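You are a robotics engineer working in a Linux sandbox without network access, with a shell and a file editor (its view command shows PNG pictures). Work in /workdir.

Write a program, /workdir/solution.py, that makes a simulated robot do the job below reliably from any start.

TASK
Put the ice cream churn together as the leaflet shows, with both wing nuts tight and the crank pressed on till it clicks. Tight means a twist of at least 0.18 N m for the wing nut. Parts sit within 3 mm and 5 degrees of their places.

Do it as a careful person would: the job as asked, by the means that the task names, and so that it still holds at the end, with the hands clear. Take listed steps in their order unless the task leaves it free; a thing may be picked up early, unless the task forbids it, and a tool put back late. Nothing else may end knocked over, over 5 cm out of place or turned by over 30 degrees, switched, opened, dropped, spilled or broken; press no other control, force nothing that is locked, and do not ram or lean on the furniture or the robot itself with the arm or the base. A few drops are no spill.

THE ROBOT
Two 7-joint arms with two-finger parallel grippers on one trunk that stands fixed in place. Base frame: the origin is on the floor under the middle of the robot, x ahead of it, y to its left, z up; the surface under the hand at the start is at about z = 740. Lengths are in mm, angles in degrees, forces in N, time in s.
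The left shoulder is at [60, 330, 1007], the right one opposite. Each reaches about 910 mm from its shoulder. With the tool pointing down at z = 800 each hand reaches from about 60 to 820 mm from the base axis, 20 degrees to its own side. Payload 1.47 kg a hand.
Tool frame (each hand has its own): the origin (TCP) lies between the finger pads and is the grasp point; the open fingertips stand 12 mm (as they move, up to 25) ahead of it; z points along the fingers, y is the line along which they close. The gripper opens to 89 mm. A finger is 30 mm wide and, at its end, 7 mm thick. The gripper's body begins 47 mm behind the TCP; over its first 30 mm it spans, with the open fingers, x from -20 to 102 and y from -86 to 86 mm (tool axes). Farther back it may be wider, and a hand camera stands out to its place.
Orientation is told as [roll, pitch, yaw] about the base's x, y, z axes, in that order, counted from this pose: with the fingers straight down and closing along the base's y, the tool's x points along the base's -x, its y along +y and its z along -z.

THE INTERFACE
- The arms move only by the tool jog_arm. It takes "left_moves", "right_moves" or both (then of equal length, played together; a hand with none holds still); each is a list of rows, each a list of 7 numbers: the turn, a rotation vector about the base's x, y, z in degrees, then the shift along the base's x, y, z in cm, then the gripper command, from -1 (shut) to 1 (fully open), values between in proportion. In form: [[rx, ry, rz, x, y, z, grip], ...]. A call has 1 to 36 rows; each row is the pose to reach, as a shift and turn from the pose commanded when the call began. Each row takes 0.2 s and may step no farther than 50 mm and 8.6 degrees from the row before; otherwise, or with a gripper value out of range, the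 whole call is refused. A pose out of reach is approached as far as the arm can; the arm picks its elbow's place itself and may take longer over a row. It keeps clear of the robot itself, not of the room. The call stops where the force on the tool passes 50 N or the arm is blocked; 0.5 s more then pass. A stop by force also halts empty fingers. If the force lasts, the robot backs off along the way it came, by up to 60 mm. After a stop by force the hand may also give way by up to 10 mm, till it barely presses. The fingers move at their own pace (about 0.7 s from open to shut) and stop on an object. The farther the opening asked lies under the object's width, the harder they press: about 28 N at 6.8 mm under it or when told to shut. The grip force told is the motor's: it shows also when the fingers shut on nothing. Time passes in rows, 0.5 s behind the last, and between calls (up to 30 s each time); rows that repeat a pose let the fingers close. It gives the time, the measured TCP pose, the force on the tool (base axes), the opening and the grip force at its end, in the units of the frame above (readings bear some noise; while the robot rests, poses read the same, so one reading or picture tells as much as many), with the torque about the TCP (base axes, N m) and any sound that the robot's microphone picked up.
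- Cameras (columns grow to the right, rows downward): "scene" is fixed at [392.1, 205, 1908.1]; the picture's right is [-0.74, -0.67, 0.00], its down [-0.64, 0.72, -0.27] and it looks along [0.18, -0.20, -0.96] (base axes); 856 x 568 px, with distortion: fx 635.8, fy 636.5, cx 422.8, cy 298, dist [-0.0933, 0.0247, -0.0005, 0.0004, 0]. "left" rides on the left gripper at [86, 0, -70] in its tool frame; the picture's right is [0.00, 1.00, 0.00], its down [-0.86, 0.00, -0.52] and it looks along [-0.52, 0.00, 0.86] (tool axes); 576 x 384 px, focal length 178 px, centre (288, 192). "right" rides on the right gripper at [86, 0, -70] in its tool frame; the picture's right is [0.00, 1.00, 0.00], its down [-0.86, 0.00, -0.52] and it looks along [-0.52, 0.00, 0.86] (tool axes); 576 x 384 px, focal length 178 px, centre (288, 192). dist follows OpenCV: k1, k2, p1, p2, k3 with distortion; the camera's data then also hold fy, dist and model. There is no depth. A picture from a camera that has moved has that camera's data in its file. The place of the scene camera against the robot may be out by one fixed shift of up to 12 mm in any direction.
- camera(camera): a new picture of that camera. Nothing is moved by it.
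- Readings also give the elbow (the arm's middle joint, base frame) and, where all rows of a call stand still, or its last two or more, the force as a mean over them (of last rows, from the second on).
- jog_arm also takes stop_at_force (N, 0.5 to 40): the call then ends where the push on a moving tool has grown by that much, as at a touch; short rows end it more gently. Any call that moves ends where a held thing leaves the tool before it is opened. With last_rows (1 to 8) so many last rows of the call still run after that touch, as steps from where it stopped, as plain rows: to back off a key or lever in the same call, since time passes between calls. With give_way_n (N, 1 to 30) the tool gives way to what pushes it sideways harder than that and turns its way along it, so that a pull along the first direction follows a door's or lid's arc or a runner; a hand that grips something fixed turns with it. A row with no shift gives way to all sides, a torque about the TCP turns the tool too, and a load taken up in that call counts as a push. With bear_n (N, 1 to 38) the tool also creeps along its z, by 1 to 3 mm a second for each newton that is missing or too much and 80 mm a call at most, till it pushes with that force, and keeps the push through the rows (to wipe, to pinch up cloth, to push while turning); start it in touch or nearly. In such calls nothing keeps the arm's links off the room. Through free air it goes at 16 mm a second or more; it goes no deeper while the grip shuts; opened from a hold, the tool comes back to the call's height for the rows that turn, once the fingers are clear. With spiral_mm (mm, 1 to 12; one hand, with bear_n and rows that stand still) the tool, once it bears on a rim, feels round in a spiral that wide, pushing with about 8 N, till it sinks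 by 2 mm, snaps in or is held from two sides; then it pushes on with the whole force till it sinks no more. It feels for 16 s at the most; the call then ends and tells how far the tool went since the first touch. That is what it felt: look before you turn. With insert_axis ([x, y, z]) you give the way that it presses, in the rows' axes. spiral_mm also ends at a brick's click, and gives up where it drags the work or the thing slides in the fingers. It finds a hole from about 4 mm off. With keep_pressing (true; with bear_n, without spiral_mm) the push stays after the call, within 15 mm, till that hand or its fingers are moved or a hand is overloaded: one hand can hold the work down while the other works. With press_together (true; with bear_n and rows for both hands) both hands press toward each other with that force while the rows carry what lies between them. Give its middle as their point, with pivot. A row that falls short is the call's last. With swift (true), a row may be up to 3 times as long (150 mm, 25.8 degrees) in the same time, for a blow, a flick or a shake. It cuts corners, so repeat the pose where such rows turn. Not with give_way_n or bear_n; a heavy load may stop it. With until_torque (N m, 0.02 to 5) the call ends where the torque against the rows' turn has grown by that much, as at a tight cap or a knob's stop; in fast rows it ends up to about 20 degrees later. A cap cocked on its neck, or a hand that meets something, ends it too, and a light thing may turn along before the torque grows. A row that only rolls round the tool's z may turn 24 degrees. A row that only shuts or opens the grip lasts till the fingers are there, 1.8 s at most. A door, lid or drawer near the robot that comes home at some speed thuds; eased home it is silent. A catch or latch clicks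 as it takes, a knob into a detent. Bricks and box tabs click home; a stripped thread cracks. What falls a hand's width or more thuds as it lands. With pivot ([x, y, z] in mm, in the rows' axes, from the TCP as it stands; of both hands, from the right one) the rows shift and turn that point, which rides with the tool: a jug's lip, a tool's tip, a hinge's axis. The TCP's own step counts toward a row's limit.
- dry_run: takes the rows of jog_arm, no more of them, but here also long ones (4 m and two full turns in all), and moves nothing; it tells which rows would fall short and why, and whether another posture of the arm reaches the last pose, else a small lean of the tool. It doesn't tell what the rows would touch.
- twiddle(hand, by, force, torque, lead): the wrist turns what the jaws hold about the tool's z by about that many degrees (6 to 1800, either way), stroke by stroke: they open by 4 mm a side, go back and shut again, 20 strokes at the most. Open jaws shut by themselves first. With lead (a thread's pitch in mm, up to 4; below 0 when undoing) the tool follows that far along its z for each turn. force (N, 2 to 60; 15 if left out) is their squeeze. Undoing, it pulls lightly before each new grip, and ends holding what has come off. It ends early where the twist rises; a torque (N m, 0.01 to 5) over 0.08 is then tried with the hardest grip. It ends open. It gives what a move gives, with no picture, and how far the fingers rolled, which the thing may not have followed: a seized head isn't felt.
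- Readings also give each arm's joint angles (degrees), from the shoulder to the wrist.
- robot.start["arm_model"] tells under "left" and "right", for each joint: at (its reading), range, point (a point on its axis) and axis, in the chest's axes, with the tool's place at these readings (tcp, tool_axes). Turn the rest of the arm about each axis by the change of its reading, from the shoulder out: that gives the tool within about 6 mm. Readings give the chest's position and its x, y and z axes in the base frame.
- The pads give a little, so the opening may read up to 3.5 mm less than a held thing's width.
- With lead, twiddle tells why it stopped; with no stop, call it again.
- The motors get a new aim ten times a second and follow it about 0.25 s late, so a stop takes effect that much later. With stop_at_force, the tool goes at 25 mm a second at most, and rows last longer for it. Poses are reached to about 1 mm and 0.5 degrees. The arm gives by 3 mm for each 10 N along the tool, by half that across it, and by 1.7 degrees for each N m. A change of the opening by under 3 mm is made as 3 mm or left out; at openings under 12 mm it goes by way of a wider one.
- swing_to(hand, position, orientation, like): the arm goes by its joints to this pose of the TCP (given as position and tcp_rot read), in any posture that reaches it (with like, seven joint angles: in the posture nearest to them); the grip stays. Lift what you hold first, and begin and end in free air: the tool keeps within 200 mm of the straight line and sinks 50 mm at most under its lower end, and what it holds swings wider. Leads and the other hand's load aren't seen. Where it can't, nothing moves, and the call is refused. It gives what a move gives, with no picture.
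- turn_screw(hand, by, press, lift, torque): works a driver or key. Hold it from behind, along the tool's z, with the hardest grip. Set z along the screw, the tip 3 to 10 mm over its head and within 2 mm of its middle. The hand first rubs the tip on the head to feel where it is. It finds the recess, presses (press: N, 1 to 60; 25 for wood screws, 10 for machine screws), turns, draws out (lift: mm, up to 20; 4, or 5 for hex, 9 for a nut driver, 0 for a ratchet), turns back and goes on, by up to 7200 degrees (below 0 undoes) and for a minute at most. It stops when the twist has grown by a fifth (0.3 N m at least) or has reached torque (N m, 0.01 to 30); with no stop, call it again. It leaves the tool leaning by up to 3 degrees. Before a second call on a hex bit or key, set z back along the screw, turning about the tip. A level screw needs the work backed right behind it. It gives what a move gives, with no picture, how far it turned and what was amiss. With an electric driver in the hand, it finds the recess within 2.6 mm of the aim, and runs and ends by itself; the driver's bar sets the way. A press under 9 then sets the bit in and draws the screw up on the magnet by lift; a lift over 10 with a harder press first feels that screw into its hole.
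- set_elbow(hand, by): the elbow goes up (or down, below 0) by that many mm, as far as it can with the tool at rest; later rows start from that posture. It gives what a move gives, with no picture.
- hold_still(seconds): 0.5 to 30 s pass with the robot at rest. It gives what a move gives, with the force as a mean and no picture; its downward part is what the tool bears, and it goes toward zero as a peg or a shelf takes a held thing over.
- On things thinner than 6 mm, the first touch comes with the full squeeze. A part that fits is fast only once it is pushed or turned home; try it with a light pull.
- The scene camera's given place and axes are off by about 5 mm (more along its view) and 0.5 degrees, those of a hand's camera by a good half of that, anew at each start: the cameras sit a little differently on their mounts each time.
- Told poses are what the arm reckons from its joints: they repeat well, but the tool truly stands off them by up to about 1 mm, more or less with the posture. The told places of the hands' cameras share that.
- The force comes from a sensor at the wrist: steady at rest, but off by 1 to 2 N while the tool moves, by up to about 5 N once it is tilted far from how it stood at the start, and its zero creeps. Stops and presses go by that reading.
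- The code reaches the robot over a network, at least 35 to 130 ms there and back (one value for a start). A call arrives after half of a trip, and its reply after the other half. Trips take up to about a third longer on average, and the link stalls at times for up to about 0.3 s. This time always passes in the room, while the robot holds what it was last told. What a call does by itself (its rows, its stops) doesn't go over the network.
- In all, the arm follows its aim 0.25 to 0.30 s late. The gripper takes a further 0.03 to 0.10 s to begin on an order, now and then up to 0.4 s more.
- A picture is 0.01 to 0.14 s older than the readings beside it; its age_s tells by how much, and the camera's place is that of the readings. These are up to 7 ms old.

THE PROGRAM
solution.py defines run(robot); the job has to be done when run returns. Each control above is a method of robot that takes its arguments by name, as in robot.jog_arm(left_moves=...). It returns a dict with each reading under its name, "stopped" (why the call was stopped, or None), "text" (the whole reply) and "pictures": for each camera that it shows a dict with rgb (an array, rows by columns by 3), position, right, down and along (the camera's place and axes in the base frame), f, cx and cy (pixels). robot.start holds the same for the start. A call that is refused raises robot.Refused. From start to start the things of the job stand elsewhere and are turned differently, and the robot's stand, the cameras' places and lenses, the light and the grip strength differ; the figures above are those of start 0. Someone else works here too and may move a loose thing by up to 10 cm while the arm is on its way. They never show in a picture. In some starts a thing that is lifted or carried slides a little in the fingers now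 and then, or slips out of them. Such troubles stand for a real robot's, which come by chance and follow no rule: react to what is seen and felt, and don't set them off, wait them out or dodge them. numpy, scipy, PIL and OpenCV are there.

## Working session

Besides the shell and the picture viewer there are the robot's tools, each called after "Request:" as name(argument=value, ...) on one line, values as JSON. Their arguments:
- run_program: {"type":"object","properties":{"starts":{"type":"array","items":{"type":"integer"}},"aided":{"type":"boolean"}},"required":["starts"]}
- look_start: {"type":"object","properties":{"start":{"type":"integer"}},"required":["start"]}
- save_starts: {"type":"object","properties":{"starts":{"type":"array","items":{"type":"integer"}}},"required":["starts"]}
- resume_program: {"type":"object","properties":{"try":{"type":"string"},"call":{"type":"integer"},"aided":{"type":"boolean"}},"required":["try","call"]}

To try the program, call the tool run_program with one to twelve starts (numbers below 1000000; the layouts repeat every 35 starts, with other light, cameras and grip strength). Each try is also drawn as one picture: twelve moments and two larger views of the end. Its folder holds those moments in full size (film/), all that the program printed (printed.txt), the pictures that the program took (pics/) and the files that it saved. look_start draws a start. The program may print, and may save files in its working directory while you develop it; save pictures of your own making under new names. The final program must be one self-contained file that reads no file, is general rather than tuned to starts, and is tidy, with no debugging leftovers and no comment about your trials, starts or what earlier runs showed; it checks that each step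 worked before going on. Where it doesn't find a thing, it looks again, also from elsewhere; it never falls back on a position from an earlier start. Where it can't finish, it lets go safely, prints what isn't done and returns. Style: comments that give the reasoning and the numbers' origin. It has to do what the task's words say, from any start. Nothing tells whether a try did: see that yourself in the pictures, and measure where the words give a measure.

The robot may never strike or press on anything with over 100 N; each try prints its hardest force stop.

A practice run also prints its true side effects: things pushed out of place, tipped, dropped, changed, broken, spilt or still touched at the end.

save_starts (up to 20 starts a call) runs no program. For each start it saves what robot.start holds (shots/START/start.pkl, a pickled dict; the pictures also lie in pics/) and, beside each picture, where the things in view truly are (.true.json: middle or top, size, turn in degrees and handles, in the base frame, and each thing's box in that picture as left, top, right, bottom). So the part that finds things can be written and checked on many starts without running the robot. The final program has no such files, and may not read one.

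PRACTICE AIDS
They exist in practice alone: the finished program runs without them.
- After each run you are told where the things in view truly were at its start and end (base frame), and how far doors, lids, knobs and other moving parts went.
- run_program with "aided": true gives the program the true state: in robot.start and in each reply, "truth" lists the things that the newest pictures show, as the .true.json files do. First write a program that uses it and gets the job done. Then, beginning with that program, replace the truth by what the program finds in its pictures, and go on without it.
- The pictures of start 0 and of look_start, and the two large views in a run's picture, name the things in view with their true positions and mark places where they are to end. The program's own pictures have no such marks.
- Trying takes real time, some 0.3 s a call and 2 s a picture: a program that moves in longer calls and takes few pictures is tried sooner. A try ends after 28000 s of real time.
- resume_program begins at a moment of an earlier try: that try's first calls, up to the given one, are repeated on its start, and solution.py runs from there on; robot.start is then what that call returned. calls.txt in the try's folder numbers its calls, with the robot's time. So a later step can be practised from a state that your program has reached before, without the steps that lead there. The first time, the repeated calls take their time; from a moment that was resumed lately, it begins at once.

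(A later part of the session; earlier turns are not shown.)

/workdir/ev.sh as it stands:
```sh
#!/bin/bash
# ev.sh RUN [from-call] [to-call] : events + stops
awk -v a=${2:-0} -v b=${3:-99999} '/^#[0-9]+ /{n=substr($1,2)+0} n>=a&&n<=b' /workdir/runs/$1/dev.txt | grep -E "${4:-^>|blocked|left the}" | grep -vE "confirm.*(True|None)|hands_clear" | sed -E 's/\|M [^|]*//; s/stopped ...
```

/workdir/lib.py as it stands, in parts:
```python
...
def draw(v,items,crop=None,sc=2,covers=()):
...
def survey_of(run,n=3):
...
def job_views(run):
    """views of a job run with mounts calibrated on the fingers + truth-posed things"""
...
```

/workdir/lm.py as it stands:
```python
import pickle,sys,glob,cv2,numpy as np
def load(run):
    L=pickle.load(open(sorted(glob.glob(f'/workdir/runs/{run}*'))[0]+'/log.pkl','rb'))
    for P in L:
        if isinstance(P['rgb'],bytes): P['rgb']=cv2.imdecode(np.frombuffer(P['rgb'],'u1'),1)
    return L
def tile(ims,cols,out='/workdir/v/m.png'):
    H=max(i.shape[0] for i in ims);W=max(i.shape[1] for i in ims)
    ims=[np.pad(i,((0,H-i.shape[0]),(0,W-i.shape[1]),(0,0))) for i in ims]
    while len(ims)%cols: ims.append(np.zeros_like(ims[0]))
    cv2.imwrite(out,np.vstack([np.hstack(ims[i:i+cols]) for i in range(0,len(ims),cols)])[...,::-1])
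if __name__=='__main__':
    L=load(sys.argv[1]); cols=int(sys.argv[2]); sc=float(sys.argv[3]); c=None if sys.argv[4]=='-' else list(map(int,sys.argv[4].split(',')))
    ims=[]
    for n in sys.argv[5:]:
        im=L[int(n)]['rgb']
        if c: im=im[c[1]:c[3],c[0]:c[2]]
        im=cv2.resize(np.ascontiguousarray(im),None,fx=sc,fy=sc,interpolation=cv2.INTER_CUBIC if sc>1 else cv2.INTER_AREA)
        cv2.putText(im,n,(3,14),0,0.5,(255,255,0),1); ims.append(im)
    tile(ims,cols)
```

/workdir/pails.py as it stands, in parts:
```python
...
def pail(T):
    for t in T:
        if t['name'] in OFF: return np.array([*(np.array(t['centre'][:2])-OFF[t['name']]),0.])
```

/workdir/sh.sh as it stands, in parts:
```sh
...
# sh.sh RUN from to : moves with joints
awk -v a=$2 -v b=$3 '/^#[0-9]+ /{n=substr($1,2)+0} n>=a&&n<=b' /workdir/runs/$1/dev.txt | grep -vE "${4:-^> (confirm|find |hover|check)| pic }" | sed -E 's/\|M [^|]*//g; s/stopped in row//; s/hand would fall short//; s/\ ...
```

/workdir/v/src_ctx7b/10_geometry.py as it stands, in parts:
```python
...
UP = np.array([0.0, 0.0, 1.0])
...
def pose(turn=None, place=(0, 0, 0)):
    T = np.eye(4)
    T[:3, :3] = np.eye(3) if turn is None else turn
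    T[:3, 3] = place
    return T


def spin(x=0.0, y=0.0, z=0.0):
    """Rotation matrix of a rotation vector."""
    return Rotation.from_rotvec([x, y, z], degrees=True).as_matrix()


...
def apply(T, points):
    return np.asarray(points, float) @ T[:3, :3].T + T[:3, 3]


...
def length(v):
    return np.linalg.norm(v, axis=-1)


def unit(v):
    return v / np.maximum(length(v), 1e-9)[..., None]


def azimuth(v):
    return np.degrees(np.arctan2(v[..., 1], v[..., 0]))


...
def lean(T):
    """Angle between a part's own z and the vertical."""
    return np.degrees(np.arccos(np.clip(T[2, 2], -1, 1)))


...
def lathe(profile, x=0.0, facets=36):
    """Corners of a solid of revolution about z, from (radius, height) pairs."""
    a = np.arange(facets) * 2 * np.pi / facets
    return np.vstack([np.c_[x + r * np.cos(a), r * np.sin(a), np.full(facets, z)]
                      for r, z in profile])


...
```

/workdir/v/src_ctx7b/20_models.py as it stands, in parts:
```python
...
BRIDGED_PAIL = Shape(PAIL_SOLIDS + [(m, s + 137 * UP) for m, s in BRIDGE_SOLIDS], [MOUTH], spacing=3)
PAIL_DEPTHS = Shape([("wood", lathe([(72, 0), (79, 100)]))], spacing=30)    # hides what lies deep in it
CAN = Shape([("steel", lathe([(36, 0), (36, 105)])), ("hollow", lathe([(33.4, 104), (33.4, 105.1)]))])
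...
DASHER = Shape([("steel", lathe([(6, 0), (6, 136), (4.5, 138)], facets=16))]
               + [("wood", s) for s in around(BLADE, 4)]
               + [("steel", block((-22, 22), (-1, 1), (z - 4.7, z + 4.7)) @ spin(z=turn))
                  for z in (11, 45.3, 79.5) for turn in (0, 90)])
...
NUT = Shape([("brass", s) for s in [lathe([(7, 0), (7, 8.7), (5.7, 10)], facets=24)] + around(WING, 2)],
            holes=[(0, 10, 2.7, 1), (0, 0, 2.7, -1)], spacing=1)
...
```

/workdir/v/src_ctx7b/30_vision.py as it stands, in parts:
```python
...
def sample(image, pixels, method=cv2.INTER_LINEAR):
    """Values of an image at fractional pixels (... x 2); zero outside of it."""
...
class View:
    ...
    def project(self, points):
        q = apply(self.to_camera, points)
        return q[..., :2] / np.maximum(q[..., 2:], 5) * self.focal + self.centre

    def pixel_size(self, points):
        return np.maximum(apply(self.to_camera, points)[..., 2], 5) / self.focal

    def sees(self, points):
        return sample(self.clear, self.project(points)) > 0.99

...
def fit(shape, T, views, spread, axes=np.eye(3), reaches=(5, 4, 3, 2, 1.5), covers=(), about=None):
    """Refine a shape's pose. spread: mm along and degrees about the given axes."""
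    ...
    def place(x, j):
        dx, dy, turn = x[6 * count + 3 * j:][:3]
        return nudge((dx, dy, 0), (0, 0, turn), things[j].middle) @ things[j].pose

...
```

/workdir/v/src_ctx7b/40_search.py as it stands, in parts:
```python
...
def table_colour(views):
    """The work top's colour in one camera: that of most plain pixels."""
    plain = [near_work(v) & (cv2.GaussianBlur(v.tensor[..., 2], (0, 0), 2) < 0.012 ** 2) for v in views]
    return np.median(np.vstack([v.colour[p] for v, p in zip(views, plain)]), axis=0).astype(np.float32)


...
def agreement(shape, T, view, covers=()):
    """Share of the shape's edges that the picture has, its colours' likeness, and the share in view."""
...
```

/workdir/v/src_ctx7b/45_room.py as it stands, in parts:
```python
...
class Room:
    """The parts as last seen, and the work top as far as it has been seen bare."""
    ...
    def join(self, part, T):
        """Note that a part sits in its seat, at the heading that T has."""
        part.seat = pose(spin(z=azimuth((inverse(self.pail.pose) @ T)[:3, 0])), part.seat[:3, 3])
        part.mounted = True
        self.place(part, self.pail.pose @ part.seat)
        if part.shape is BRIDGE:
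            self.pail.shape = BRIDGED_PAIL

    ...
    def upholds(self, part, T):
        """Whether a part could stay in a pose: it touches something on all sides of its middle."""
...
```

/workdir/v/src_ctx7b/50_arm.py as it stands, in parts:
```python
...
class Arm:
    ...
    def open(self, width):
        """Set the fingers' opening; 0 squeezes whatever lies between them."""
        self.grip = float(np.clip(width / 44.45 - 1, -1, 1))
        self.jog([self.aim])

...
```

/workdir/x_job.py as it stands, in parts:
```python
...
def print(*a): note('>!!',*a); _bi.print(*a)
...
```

```bash
cd /workdir && cat > t22.py <<'EOF'
from lib import *
import sys,os,pickle
from multiprocessing import Pool
def one(run):
    try: L,V,T=survey_of(run)
    except Exception as e: return []
    out=[]
    ring=np.vstack([lathe([(r,0)],facets=12) for r in (8,17,26)])
    for n,(P,v) in enumerate(zip(L,V)):
        tr=P['truth'] or []
        c=[t for t in tr if t['name']=='cream can']
        d=[t for t in tr if t['name']=='dasher']
        if not c: continue
        t=c[0]; cen=np.array(t['centre'])
        if cen[2]>812: continue
        if n>45: break
        inp=cen[2]>800
        if inp and (not d or length(np.array(d[0]['centre'])[:2]-cen[:2])<60): continue
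        if 80<t['tilt']<100:
            best=None
            for yaw in (0,90):
                R=spin(z=t['yaw']+yaw)@spin(x=90); T=pose(R,cen-R@CAN.middle)
                a=agreement(CAN,T,v)[0]
                if best is None or a>best[0]: best=(a,T,yaw)
            a,T,yaw=best
        elif t['tilt']<5 or t['tilt']>175:
            R=spin(x=180*(t['tilt']>90)); T=pose(R,cen-R@CAN.middle); a=agreement(CAN,T,v,[(PAIL_DEPTHS,pose(place=(*cen[:2],740)))]*int(inp))[0]; yaw=0
        else: continue
        if a<0.3: continue
        for z,sign in ((105,1),(0,-1)):
            pts=apply(T,ring+z*UP); facing=sign*unit(v.eye-pts.mean(0))@T[:3,2]; sh=v.sees(pts)
            if facing>0.15 and sh.mean()>0.5:
                li=sample(v.colour,v.project(pts[sh]))[:,0]-v.table_colour[0]
                out.append((run,n,t['tilt'],inp,yaw,sign,facing,float(v.pixel_size(pts.mean(0))),*np.percentile(li,(20,50,80)),a))
    return out
if __name__=='__main__':
    runs=sorted(r for r in os.listdir('runs') if r[:3] in('020','022','024','025','026','028'))
    with Pool(2) as p: R=sum(p.map(one,runs),[])
    pickle.dump(R,open('v/can.pkl','wb'))
EOF
OMP_NUM_THREADS=1 timeout 550 python3 t22.py; python3 - <<'EOF'
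import pickle,numpy as np
R=pickle.load(open('/workdir/v/can.pkl','rb')); print(len(R))
bins=np.arange(-2,1.01,.15); print(np.round(bins,2))
def H(name,f,i=9): print(name,np.histogram([r[i] for r in R if f(r)],bins)[0])
for i in (8,9,10):
  print(i)
  H('up   near',lambda r:r[2]<5 and not r[3] and r[7]<1.5,i); H('up   far ',lambda r:r[2]<5 and not r[3] and r[7]>=1.5,i)
  H('up inpail',lambda r:r[2]<5 and r[3],i); H('down     ',lambda r:r[2]>175,i)
  for s in (1,-1): H(f'lying {s:2d} ',lambda r:80<r[2]<100 and r[5]==s and r[4]==0,i);H(f'lying9{s:2d} ',lambda r:80<r[2]<100 and r[5]==s and r[4]==90,i)
EOF
```

```text
615
[-2.   -1.85 -1.7  -1.55 -1.4  -1.25 -1.1  -0.95 -0.8  -0.65 -0.5  -0.35
 -0.2  -0.05  0.1   0.25  0.4   0.55  0.7   0.85  1.  ]
8
up   near [77 89 65 26  8  2  0  0  0  0  0  0  0  0  0  0  0  0  0  0]
up   far  [13 12  5  1  0  0  0  0  0  0  0  0  0  0  0  0  0  0  0  0]
up inpail [5 7 8 4 1 2 0 0 0 0 0 0 0 0 0 0 0 0 0 0]
down      [0 0 0 0 0 0 0 0 0 1 2 3 1 1 0 0 0 0 0 0]
lying  1  [0 0 0 0 0 0 0 0 0 1 2 1 0 0 0 0 0 0 0 0]
lying9 1  [0 0 0 0 0 0 0 0 0 0 0 0 0 0 0 0 0 0 0 0]
lying -1  [1 0 0 0 0 0 0 0 0 0 0 1 0 0 0 0 0 0 0 0]
lying9-1  [0 0 0 0 0 0 0 0 0 0 0 0 0 0 0 0 0 0 0 0]
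9
up   near [ 16  74  96 100  46  27   6   2   0   0   0   0   0   0   0   0   0   0
   0   0]
up   far  [ 6  8 15 10  2  0  0  0  0  0  0  0  0  0  0  0  0  0  0  0]
up inpail [20 17 15 16  5  3  1  0  2  0  0  0  0  0  0  0  0  0  0  0]
down      [0 0 0 0 0 0 0 0 0 1 2 3 0 0 1 1 0 0 0 0]
lying  1  [0 0 0 0 0 0 0 0 0 1 1 2 0 0 0 0 0 0 0 0]
lying9 1  [0 0 0 0 0 0 0 0 0 0 0 0 0 0 0 0 0 0 0 0]
lying -1  [0 0 0 1 0 0 0 0 0 0 0 0 1 0 0 0 0 0 0 0]
lying9-1  [0 0 0 0 0 0 0 0 0 0 0 0 0 0 0 0 0 0 0 0]
10
up   near [  0  12  30  91 118  63  32  22   6   1   0   0   0   0   0   0   0   0
   0   0]
up   far  [ 1  1  8 12 11  8  1  0  0  0  0  0  0  0  0  0  0  0  0  0]
up inpail [ 5 13 17 27 30  9 11  3  1  3  0  0  0  0  0  0  0  0  0  0]
down      [0 0 0 0 0 0 0 0 0 1 2 1 2 0 0 2 0 0 0 0]
lying  1  [1 1 0 0 0 0 0 0 0 0 1 2 1 0 0 0 0 0 0 0]
lying9 1  [0 0 0 0 0 0 0 0 0 0 0 0 0 0 0 0 0 0 0 0]
lying -1  [1 0 0 0 0 0 1 0 0 0 0 0 1 0 0 0 0 0 0 0]
lying9-1  [0 0 0 0 0 0 0 0 0 0 0 0 0 0 0 0 0 0 0 0]
```

```bash
cd /workdir && W=140 ./ev.sh 028_start75 60 9999 '^>' | grep -vE "misfit|check_hold.*agree (0\.[6-9]|1)" | tail -n 95
```

```text
> advance ===== Rnut #298
> find Rnut False max0.77 last0.31 w(12,)  [3s]
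> plan Rnut L11 r M c2.3 az-44 t-0 r0>az15 t90 px-0 d6.4 w34 
> hover True roll0 (534.7 -366.9 747.0) yaw45 lean90.0 
> find_off_table Rnut True n9 (606.7 -98.3 891.1) yaw-77 lean1.8 0.75 err 0.4 -0.2 0.3 t0 y105 
> tighten ===== Rnut #331
> advance ===== Lnut #406
> find Lnut False max0.82 last0.35 w(12,)  [2s]
> plan Lnut L11 r lean90@481,236 c3.8 az10 t-0 r0>az135 t-0 px-0 d6.3 w34 [6s]
> hover True roll0 (468.0 -334.8 747.0) yaw-79 lean90.0 
> advance ===== Lnut #431
> find Lnut False max0.51 last0.21 w(12,)  [3s]
> plan Lnut L11 l M c5.2 az-41 t-0 r0>az-28 t90 px0 d6.4 w34 
> hover False roll0 (483.9 231.6 750.5) yaw47 lean113.0 
> plan Lnut L11 l lean90@565,199 c4.2 az-43 t-5 r0>az-3 t18 px-3 d2.5 w34 
> hover True roll0 (484.3 231.1 750.5) yaw46 lean113.0 
>!! Lnut: it slipped out of the fingers
> advance ===== Lnut #461
> look_for ===== Lnut #461
> find Lnut False max0.51 last0.25 w(250,)  [3s]
> find Lnut True max0.56 last0.18 w(250,) (483.9 224.6 750.5) yaw51 lean113.0 err -0.1 -1.8 0.2 t113 y44 [5s]
> find Lnut False max0.48 last0.27 w(12,)  [3s]
> plan Lnut L11 l M c5.3 az-41 t-0 r0>az-27 t90 px-0 d6.4 w34 
> hover False roll0 (485.8 225.5 750.5) yaw46 lean113.0 
> plan Lnut L11 l lean90@493,132 c4.5 az-44 t-5 r0>az16 t18 px-3 d2.5 w34 
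> hover True roll-0 (485.1 225.7 750.5) yaw48 lean113.0 
>!! Lnut: it slipped out of the fingers
> advance ===== Lnut #502
> look_for ===== Lnut #502
> find Lnut False max0.49 last0.18 w(250,)  [3s]
> find Lnut False max0.51 last0.22 w(250,)  [5s]
> find_off_table Lnut True n10 (500.3 164.3 751.6) yaw112 lean128.6 0.56 0.51 0.54 0.48 err 0.3 -0.1 -1.3 t113 y113 
> find Lnut False max0.47 last0.22 w(12,)  [3s]
> plan Lnut L11 l lean90@562,198 c7.1 az22 t-35 r0>az-18 t4 px10 d4.1 w34 
> confirm Lnut False max0.33 last0.33 d 0.0 0.0 0.0 err 0.4 -0.1 3.1 t113 y113 
>!! Lnut: it has been moved
> advance ===== Lnut #530
> look_for ===== Lnut #530
> find Lnut False max0.47 last0.24 w(250,)  [3s]
> find Lnut False max0.50 last0.22 w(250,)  [6s]
> find_off_table Lnut True n10 (500.3 164.3 750.7) yaw112 lean126.9 0.57 0.53 0.56 0.50 err 0.4 0.1 -2.0 t113 y113 
> find Lnut False max0.42 last0.24 w(12,)  [3s]
> plan Lnut L11 r lean90@496,-142 c4.1 az19 t25 r0>az19 t62 px-10 d4.5 w34 
> hover True roll3 (500.8 164.5 755.8) yaw112 lean126.9 
> advance ===== Lnut #572
> find_off_table Lnut True n1 (500.2 -140.3 744.0) yaw110 lean89.4 0.71 0.69 err -0.3 -0.6 -1.9 t113 y110 
> find Lnut False max0.73 last0.30 w(12,)  [3s]
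> plan Lnut L11 l lean89@481,-236 c6.5 az-160 t-0 r0>az-135 t-0 px-0 d3.5 w34 [6s]
> confirm Lnut False max0.33 last0.33 d 0.0 0.0 0.0 err -0.3 -0.6 -1.9 t113 y110 
>!! Lnut: it has been moved
> advance ===== Lnut #592
> look_for ===== Lnut #592
> find Lnut True max0.72 last0.35 w(250,) (500.4 -140.4 746.9) yaw109 lean90.0 err -0.1 -0.7 0.9 t113 y110 [3s]
> find Lnut True max0.70 last0.30 w(12,) (501.4 -139.9 750.4) yaw110 lean113.0 err 0.1 -0.5 0.1 t113 y110 [3s]
> plan Lnut L11 r lean90@493,-138 c6.1 az20 t25 r0>az-0 t48 px-10 d2.1 w34 
> hover True roll-0 (502.0 -139.9 750.6) yaw111 lean113.0 
> advance ===== Lnut #624
> find Lnut True max0.67 last0.28 w(12,) (497.3 -138.2 750.5) yaw90 lean113.0 err 0.6 -0.2 0.1 t113 y90 [3s]
> plan Lnut L11 r lean90@493,-138 c5.7 az0 t15 r0>az0 t38 px-7 d2.1 w34 
> hover True roll-0 (497.3 -137.9 750.5) yaw89 lean113.0 
> advance ===== Lnut #648
> find Lnut False max0.78 last0.26 w(12,)  [3s]
> plan Lnut L11 l M c7.6 az0 t-0 r0>az-26 t90 px-3 d6.3 w34 [2s]
> hover True roll-17 (494.9 -135.4 747.0) yaw90 lean90.0 
> check_hold Lnut pinch moved -2.0 0.2 0.5 turn -0.3 3.5 -0.6 agree 0.58 err 1.0 -0.9 -0.0 t1 y43 
>!! Lnut: it slipped out of the fingers
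> refused swing_to it found no way there; nothing moved
> advance ===== Lnut #684
> look_for ===== Lnut #684
> find_off_table Lnut False n9  
> find Lnut False max0.00 last0.00 w(250,)  [3s]
> find_off_table Lnut False n9  
> find Lnut False max0.04 last0.00 w(250,)  [5s]
> find_off_table Lnut False n10  
> find Lnut False max0.38 last0.11 w()  [8s]
> find Lnut False max0.30 last0.11 w()  [35s]
> find Lnut False max0.24 last0.09 w()  [15s]
> find Lnut False max0.36 last0.14 w()  [87s]
>!! Lnut: the left wing nut is not to be seen
> advance ===== Lnut #746
> look_for ===== Lnut #746
> find_off_table Lnut True n9 (605.1 96.5 890.8) yaw-10 lean1.6 0.79 0.74 err 0.1 0.2 -0.0 t0 y-10 
> tighten ===== Lnut #752
> advance ===== crank #831
> find crank False max0.74 last0.00 w(12,)  [2s]
> plan crank L11 r lean0@489,-125 c4.5 az114 t60 r0>az-6 t-30 px-10 d13.0 w24 
> hover True roll-0 (321.6 -98.3 751.9) yaw24 lean90.0 
> advance ===== crank #859
> find crank False max0.82 last0.00 w(12,)  [2s]
> plan crank L11 l M c4.0 az-77 t-0 r0>az-69 t0 px3 d7.0 w24 [4s]
> hover True roll-0 (487.6 -124.8 740.0) yaw-96 lean0.1 
> check_hold crank pinch moved 0.5 -0.1 1.3 turn -0.5 1.1 0.1 agree 0.57 err -0.2 -0.7 -1.0 t0 y-90 
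> check_hold crank pinch moved 0.2 -0.1 -0.1 turn -0.2 0.0 0.1 agree 0.59 err -0.3 -1.2 -1.1 t1 y-90 
> find_off_table crank True n17 (607.7 0.8 905.7) yaw-91 lean1.1 0.73 err -0.3 -1.2 -1.5 t0 y-91 
>!! The churn is put together.
```

```bash
cd /workdir && awk '/^#[0-9]+ /{n=substr($1,2)+0} n>=668&&n<=700' runs/028_start75/dev.txt | sed -E 's/\|M [^|]*//g' | cut -c1-170
```

```text
#668 1182 l 1 |p 512.4 -135.2 764.9|a -0.5 0.2 -0.1|F 0.6 -0.5 -0.2|o 33.7|J -96 -70 116 75 62 71 17|  
#669 1183 l 3 |p 512.2 -136.0 805.8|a -0.5 0.2 -0.1|F 0.4 -0.3 -0.2|o 33.7|J -96 -67 114 75 60 75 18|  
#671 1190 l 22 |p 471.9 97.4 942.2|a -31.3 70.1 -0.1|F 0.8 -0.5 0.6|o 33.7|J -42 -54 79 157 156 43 -111|  
#672 1193 l 11 |p 586.4 103.8 956.9|a -26.6 90.0 0.0|F 0.7 -0.2 0.1|o 33.3|J -115 -10 137 143 175 61 -171|  
#673 pic 112 left 
> check_hold left wing nut pinch moved -2.0 0.2 0.5 turn -0.3 3.5 -0.6 agree 0.58 err 1.0 -0.9 -0.0 t1 y43 
> confirm pail True max0.59 last0.59 d 1.1 0.4 -0.1 err 0.2 -0.2 -0.1 t0 y-89 
#674 1195 l 2 |p 589.2 104.6 956.5|a -27.2 86.9 0.7|F 0.6 0.0 0.2|o 33.3|J -114 -9 136 141 173 55 -171|  
#675 1196 l 3 |p 589.7 104.4 921.3|a -27.1 86.9 0.7|F 0.5 0.1 0.3|o 33.3|J -116 -16 138 142 175 62 -168|  
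#676 pic 113 left 
> check_hold left wing nut pinch moved 0.6 -0.2 -0.3 turn -0.0 -1.4 0.0 agree 0.63 err 0.5 -0.7 -0.3 t3 y43 
> confirm pail True max0.58 last0.58 d -0.3 0.4 0.2 err -0.1 0.2 0.1 t0 y-89 
#677 1197 l 2 |p 588.8 105.0 921.6|a -27.2 88.3 0.6|F 0.6 -0.2 0.0|o 33.3|J -118 -16 140 142 175 64 -168|  
#678 1198 l 2 |p 588.7 104.6 915.6|a -27.1 88.4 0.6|F 0.7 -0.2 -0.3|o 33.3|J -122 -17 144 142 175 65 -169|  
#679 1200 l 5 {'stop_at_force': 2.5}|p 588.7 104.3 911.2|a -27.1 88.4 0.6|F 0.8 -0.4 0.4|o 13.7|J -125 -17 147 142 175 66 -170| stopped in row 4 (left hand): FORCE;  
>!! left wing nut: it slipped out of the fingers
> hands_clear 
#680 1201 l 1 |p 588.7 104.3 911.2|a -27.1 88.4 0.6|F 0.8 -0.3 0.2|o 51.4|J -125 -17 147 142 175 66 -170|  
#681 1202 l 3 |p 560.5 118.7 943.3|a -27.1 88.4 0.6|F 0.6 -0.2 0.3|o 51.4|J -123 -5 144 149 173 62 -174|  
#683 1207 l 18 |p 300.0 480.3 1050.0|a -0.2 -0.2 0.2|F 0.5 -0.6 0.0|o 51.4|J -114 42 120 116 145 -88 -165|  
> refused swing_to it found no way there; nothing moved
#684 1214 l swing_to0 {'position': [300.0, 480.0, 1050.0], 'orientation': [0, 0, 180], 'like': [-32, -39, 0, 137, 0, 82, -32]}|p 299.6 479.8 1049.7|a -0.1 -0.0 0.0|F 0.4 
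> advance ===== left wing nut #684
> look_for ===== left wing nut #684
#686 1218 l 13 |p 572.4 196.9 1000.3|a -23.1 20.0 0.2|F 0.4 -0.6 0.3|o 51.4|J -14 -4 27 122 7 42 -14|  
#687 pic 114 left 
#689 1220 l 6 |p 509.3 50.1 1000.7|a -23.1 20.1 0.2|F 0.7 -0.3 0.1|o 51.4|J -6 -4 38 122 -2 42 10|  
#690 pic 115 left 
> confirm pail True max0.66 last0.66 d 0.3 -0.2 -0.2 err 0.2 0.0 -0.0 t0 y-89 
> find_off_table left wing nut False n9  
> find left wing nut False max0.00 last0.00 w(250,)  [3s]
#692 1226 l 5 |p 614.2 92.2 1000.3|a -23.2 20.0 0.1|F 0.8 -0.4 -0.1|o 51.4|J -11 13 38 105 -12 45 8|  
#693 pic 116 left 
#695 1228 l 6 |p 466.8 155.6 999.7|a -23.2 20.1 0.1|F 0.6 -0.6 -0.2|o 51.4|J -10 -24 31 138 18 44 -14|  
#696 pic 117 left 
> confirm pail True max0.63 last0.63 d -0.2 0.1 -0.2 err 0.1 0.1 -0.3 t0 y-89 
> find_off_table left wing nut False n9  
> find left wing nut False max0.04 last0.00 w(250,)  [5s]
> find_off_table left wing nut False n10  
#698 1258 l 7 |p 330.3 280.1 999.9|a 0.1 20.0 0.0|F 0.8 -0.8 0.3|o 51.4|J -11 -64 19 161 19 62 -5|  
#699 pic 118 left 
```

```bash
cd /workdir && cat > t23.py <<'EOF'
from lib import *
L,V,things=job_views('028_start75')
room=Room(); pail=room.pail; pail.shape=BRIDGED_PAIL
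for ix in ((114,115),(116,117)):
    vs=[V[i] for i in ix]
    print([(t['name'],t['centre'],t['yaw'],t['tilt']) for t in L[ix[1]]['truth'] if t['name'] in('wing nut','ice cream pail')])
t=[t for t in L[115]['truth'] if t['name']=='ice cream pail'][0]
P=pose(spin(z=t['yaw']),(*t['centre'][:2],740)); room.place(pail,P)
for p in room.parts[:4]: room.join(p,pail.pose@p.seat)
nut=room.parts[5]; seat=pail.pose@nut.seat
covers = [(PAIL_DEPTHS, pail.pose)] + [(p.shape, p.pose) for p in room.parts if p.mounted and p.shape not in (CAN, DASHER)]
vs=[V[i] for i in (114,115,116,117)]
for yaw in range(43,43+180,22):
    T0=pose(spin(z=yaw),seat[:3,3]); T=fit(NUT,T0,vs[:2],[3,3,3,3,3,10],covers=covers,about=apply(T0,NUT.middle))
    print(yaw,T[:3,3],round(azimuth(T[:3,0])),round(lean(T),1),[round(agreement(NUT,T,v,covers)[0],2) for v in vs],room.upholds(nut,T))
T=pose(spin(z=-10),seat[:3,3])
tile([draw(v,[(NUT,T)],40,4,covers) for v in vs],4)
EOF
OMP_NUM_THREADS=1 timeout 200 python3 t23.py
```

```text
[('wing nut', [605.0, 96.0, 902.0], -10.0, 0), ('wing nut', [607.0, -98.0, 896.0], 77.0, 0), ('ice cream pail', [606.0, -1.0, 816.0], -89.0, 0)]
[('wing nut', [605.0, 96.0, 902.0], -10.0, 0), ('wing nut', [607.0, -98.0, 896.0], 77.0, 0), ('ice cream pail', [606.0, -1.0, 816.0], -89.0, 0)]
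43 [605.66  95.5  890.69] 33 0.7 [np.float64(0.29), np.float64(0.34), np.float64(0.19), np.float64(0.21)] True
65 [604.68  95.57 890.61] 55 0.8 [np.float64(0.24), np.float64(0.25), np.float64(0.17), np.float64(0.18)] True
87 [604.52  95.84 891.34] 84 1.3 [np.float64(0.25), np.float64(0.19), np.float64(0.26), np.float64(0.26)] True
109 [604.67  95.5  891.51] 115 2.1 [np.float64(0.32), np.float64(0.28), np.float64(0.23), np.float64(0.23)] True
131 [604.77  95.61 891.38] 137 1.7 [np.float64(0.35), np.float64(0.29), np.float64(0.26), np.float64(0.31)] True
153 [605.    95.47 891.02] 168 0.8 [np.float64(0.48), np.float64(0.43), np.float64(0.43), np.float64(0.42)] True
175 [605.29  95.47 890.89] 168 0.1 [np.float64(0.45), np.float64(0.46), np.float64(0.46), np.float64(0.43)] True
197 [604.79  95.83 891.07] -170 0.7 [np.float64(0.33), np.float64(0.4), np.float64(0.25), np.float64(0.25)] True
219 [605.56  95.52 890.72] -147 0.7 [np.float64(0.29), np.float64(0.34), np.float64(0.2), np.float64(0.21)] True
```

View /workdir/v/m.png

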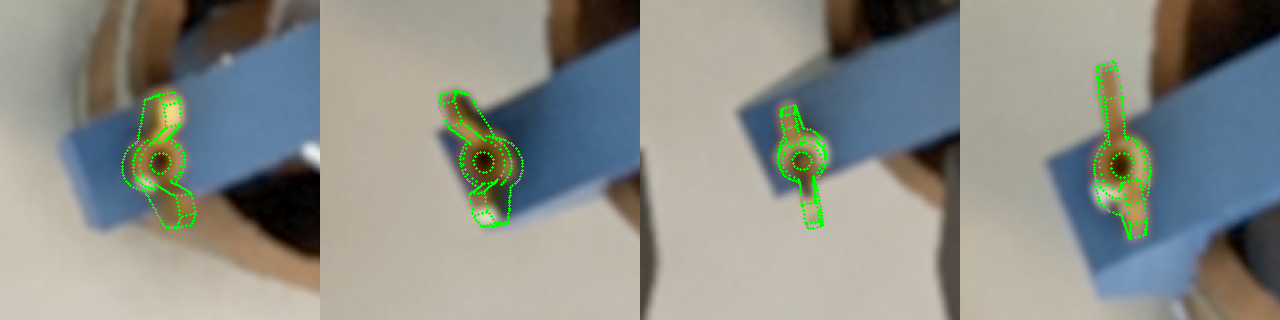

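```bash
cd /workdir && for r in 70 72; do grep -n -B9 "did not close" runs/028_start$r/dev.txt | sed -E 's/\|M [^|]*//g; s/\|J [^|]*//' | grep -v " pic " | cut -c1-175; done; grep -c "roll-\?17" runs/02[68]*/dev.txt | tr '\n' ' '
```

```text
410-#346 623 l 1 |p 450.9 148.0 939.6|a -14.3 20.4 0.0|F 0.3 0.2 -0.5|o 49.6|  
411-#348 625 l 7 |p 541.0 206.7 793.1|a 2.7 0.3 0.3|F 0.1 0.2 -0.3|o 49.6|  
413-> confirm left wing nut True max0.63 last0.63 d 0.3 0.7 0.2 err -0.8 1.3 0.0 t90 y92 
414-> hover True roll17 (528.0 205.8 747.0) yaw92 lean90.0 
415-#350 627 l 2 |p 542.0 206.7 793.5|a 2.2 0.3 0.3|F 0.1 0.2 -0.4|o 49.6|  
416-#351 631 l 18 {'stop_at_force': 4}|p 541.8 206.6 762.5|a 2.2 0.3 0.3|F -0.3 0.1 -0.1|o 49.6| stopped in row 18 (left hand): FORCE;  
417-#352 632 l 2 |p 541.8 206.5 765.0|a 2.2 0.3 0.3|F -0.1 0.1 -0.3|o 49.6|  
418-#353 634 l 1 |p 544.8 205.7 773.7|a 2.2 0.8 -0.1|F -2.0 -1.0 13.3|o 15.2|  
419:>!! left wing nut: the fingers did not close on it
--
501-#431 751 l 1 |p 343.0 76.7 938.6|a -29.9 20.0 0.0|F 0.1 0.4 -0.2|o 50.0|  
502-#433 753 l 8 |p 446.5 113.0 793.0|a -0.0 0.0 0.1|F 0.2 0.2 -0.1|o 50.0|  
504-> confirm left wing nut True max0.64 last0.64 d 0.3 0.5 0.1 err -0.1 0.2 0.0 t90 y90 
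505-> hover True roll17 (431.7 113.1 747.0) yaw90 lean90.0 
506-#435 755 l 2 |p 446.4 112.9 793.2|a -0.1 0.1 0.0|F 0.2 0.2 -0.1|o 50.0|  
507-#436 759 l 18 {'stop_at_force': 4}|p 447.0 113.7 762.4|a -0.1 0.1 0.0|F 0.1 0.0 -0.1|o 50.0| stopped in row 18 (left hand): FORCE;  
508-#437 760 l 2 |p 446.9 113.6 764.2|a -0.0 0.1 0.0|F -0.1 0.2 -0.3|o 50.0|  
509-#438 762 l 1 |p 448.5 111.6 771.7|a 0.0 -0.0 -0.5|F 0.1 -1.5 12.0|o 13.6|  
510:>!! left wing nut: the fingers did not close on it
383-#296 471 l 1 |p 414.1 162.7 940.5|a -13.4 19.9 0.1|F -0.3 0.0 0.0|o 50.0|  
384-#298 473 l 8 |p 504.8 221.8 794.1|a -44.9 -0.2 0.1|F -0.1 -0.6 0.4|o 50.0|  
386-> confirm right wing nut True max0.75 last0.75 d 0.1 -0.0 0.0 err -0.4 -0.7 -0.1 t90 y45 
387-> hover True roll-17 (494.6 233.1 746.9) yaw46 lean90.0 
388-#300 474 l 2 |p 504.9 221.9 794.3|a -44.2 -0.2 0.2|F 0.0 -0.1 0.2|o 50.0|  
389-#301 479 l 18 {'stop_at_force': 4}|p 505.2 222.6 762.2|a -44.2 -0.2 0.2|F 0.2 -0.4 0.8|o 50.4| stopped in row 18 (left hand): FORCE;  
390-#302 480 l 2 |p 505.1 222.6 764.4|a -44.2 -0.2 0.2|F -0.2 -0.2 0.7|o 50.0|  
391-#303 481 l 1 |p 509.2 223.1 771.2|a -43.9 0.2 0.6|F -0.2 0.9 11.9|o 13.6|  
392:>!! right wing nut: the fingers did not close on it
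runs/026_start56/dev.txt:0 runs/026_start57/dev.txt:0 runs/026_start58/dev.txt:4 runs/026_start60/dev.txt:1 runs/026_start63/dev.txt:1 runs/026_start64/dev.txt:3 runs/026_start65/dev.txt:1 runs/026_start66/dev.txt:1 runs/026_start67/dev.txt:0 runs/026_start68/dev.txt:0 runs/026_start87/dev.txt:0 runs/026_start88/dev.txt:3 runs/028_start58/dev.txt:0 runs/028_start68/dev.txt:3 runs/028_start70/dev.txt:5 runs/028_start72/dev.txt:5 runs/028_start73/dev.txt:0 runs/028_start74/dev.txt:0 runs/028_start75/dev.txt:1 runs/028_start77/dev.txt:6 runs/028_start78/dev.txt:6 runs/028_start79/dev.txt:0 runs/028_start80/dev.txt:0 runs/028_start81/dev.txt:0 
```

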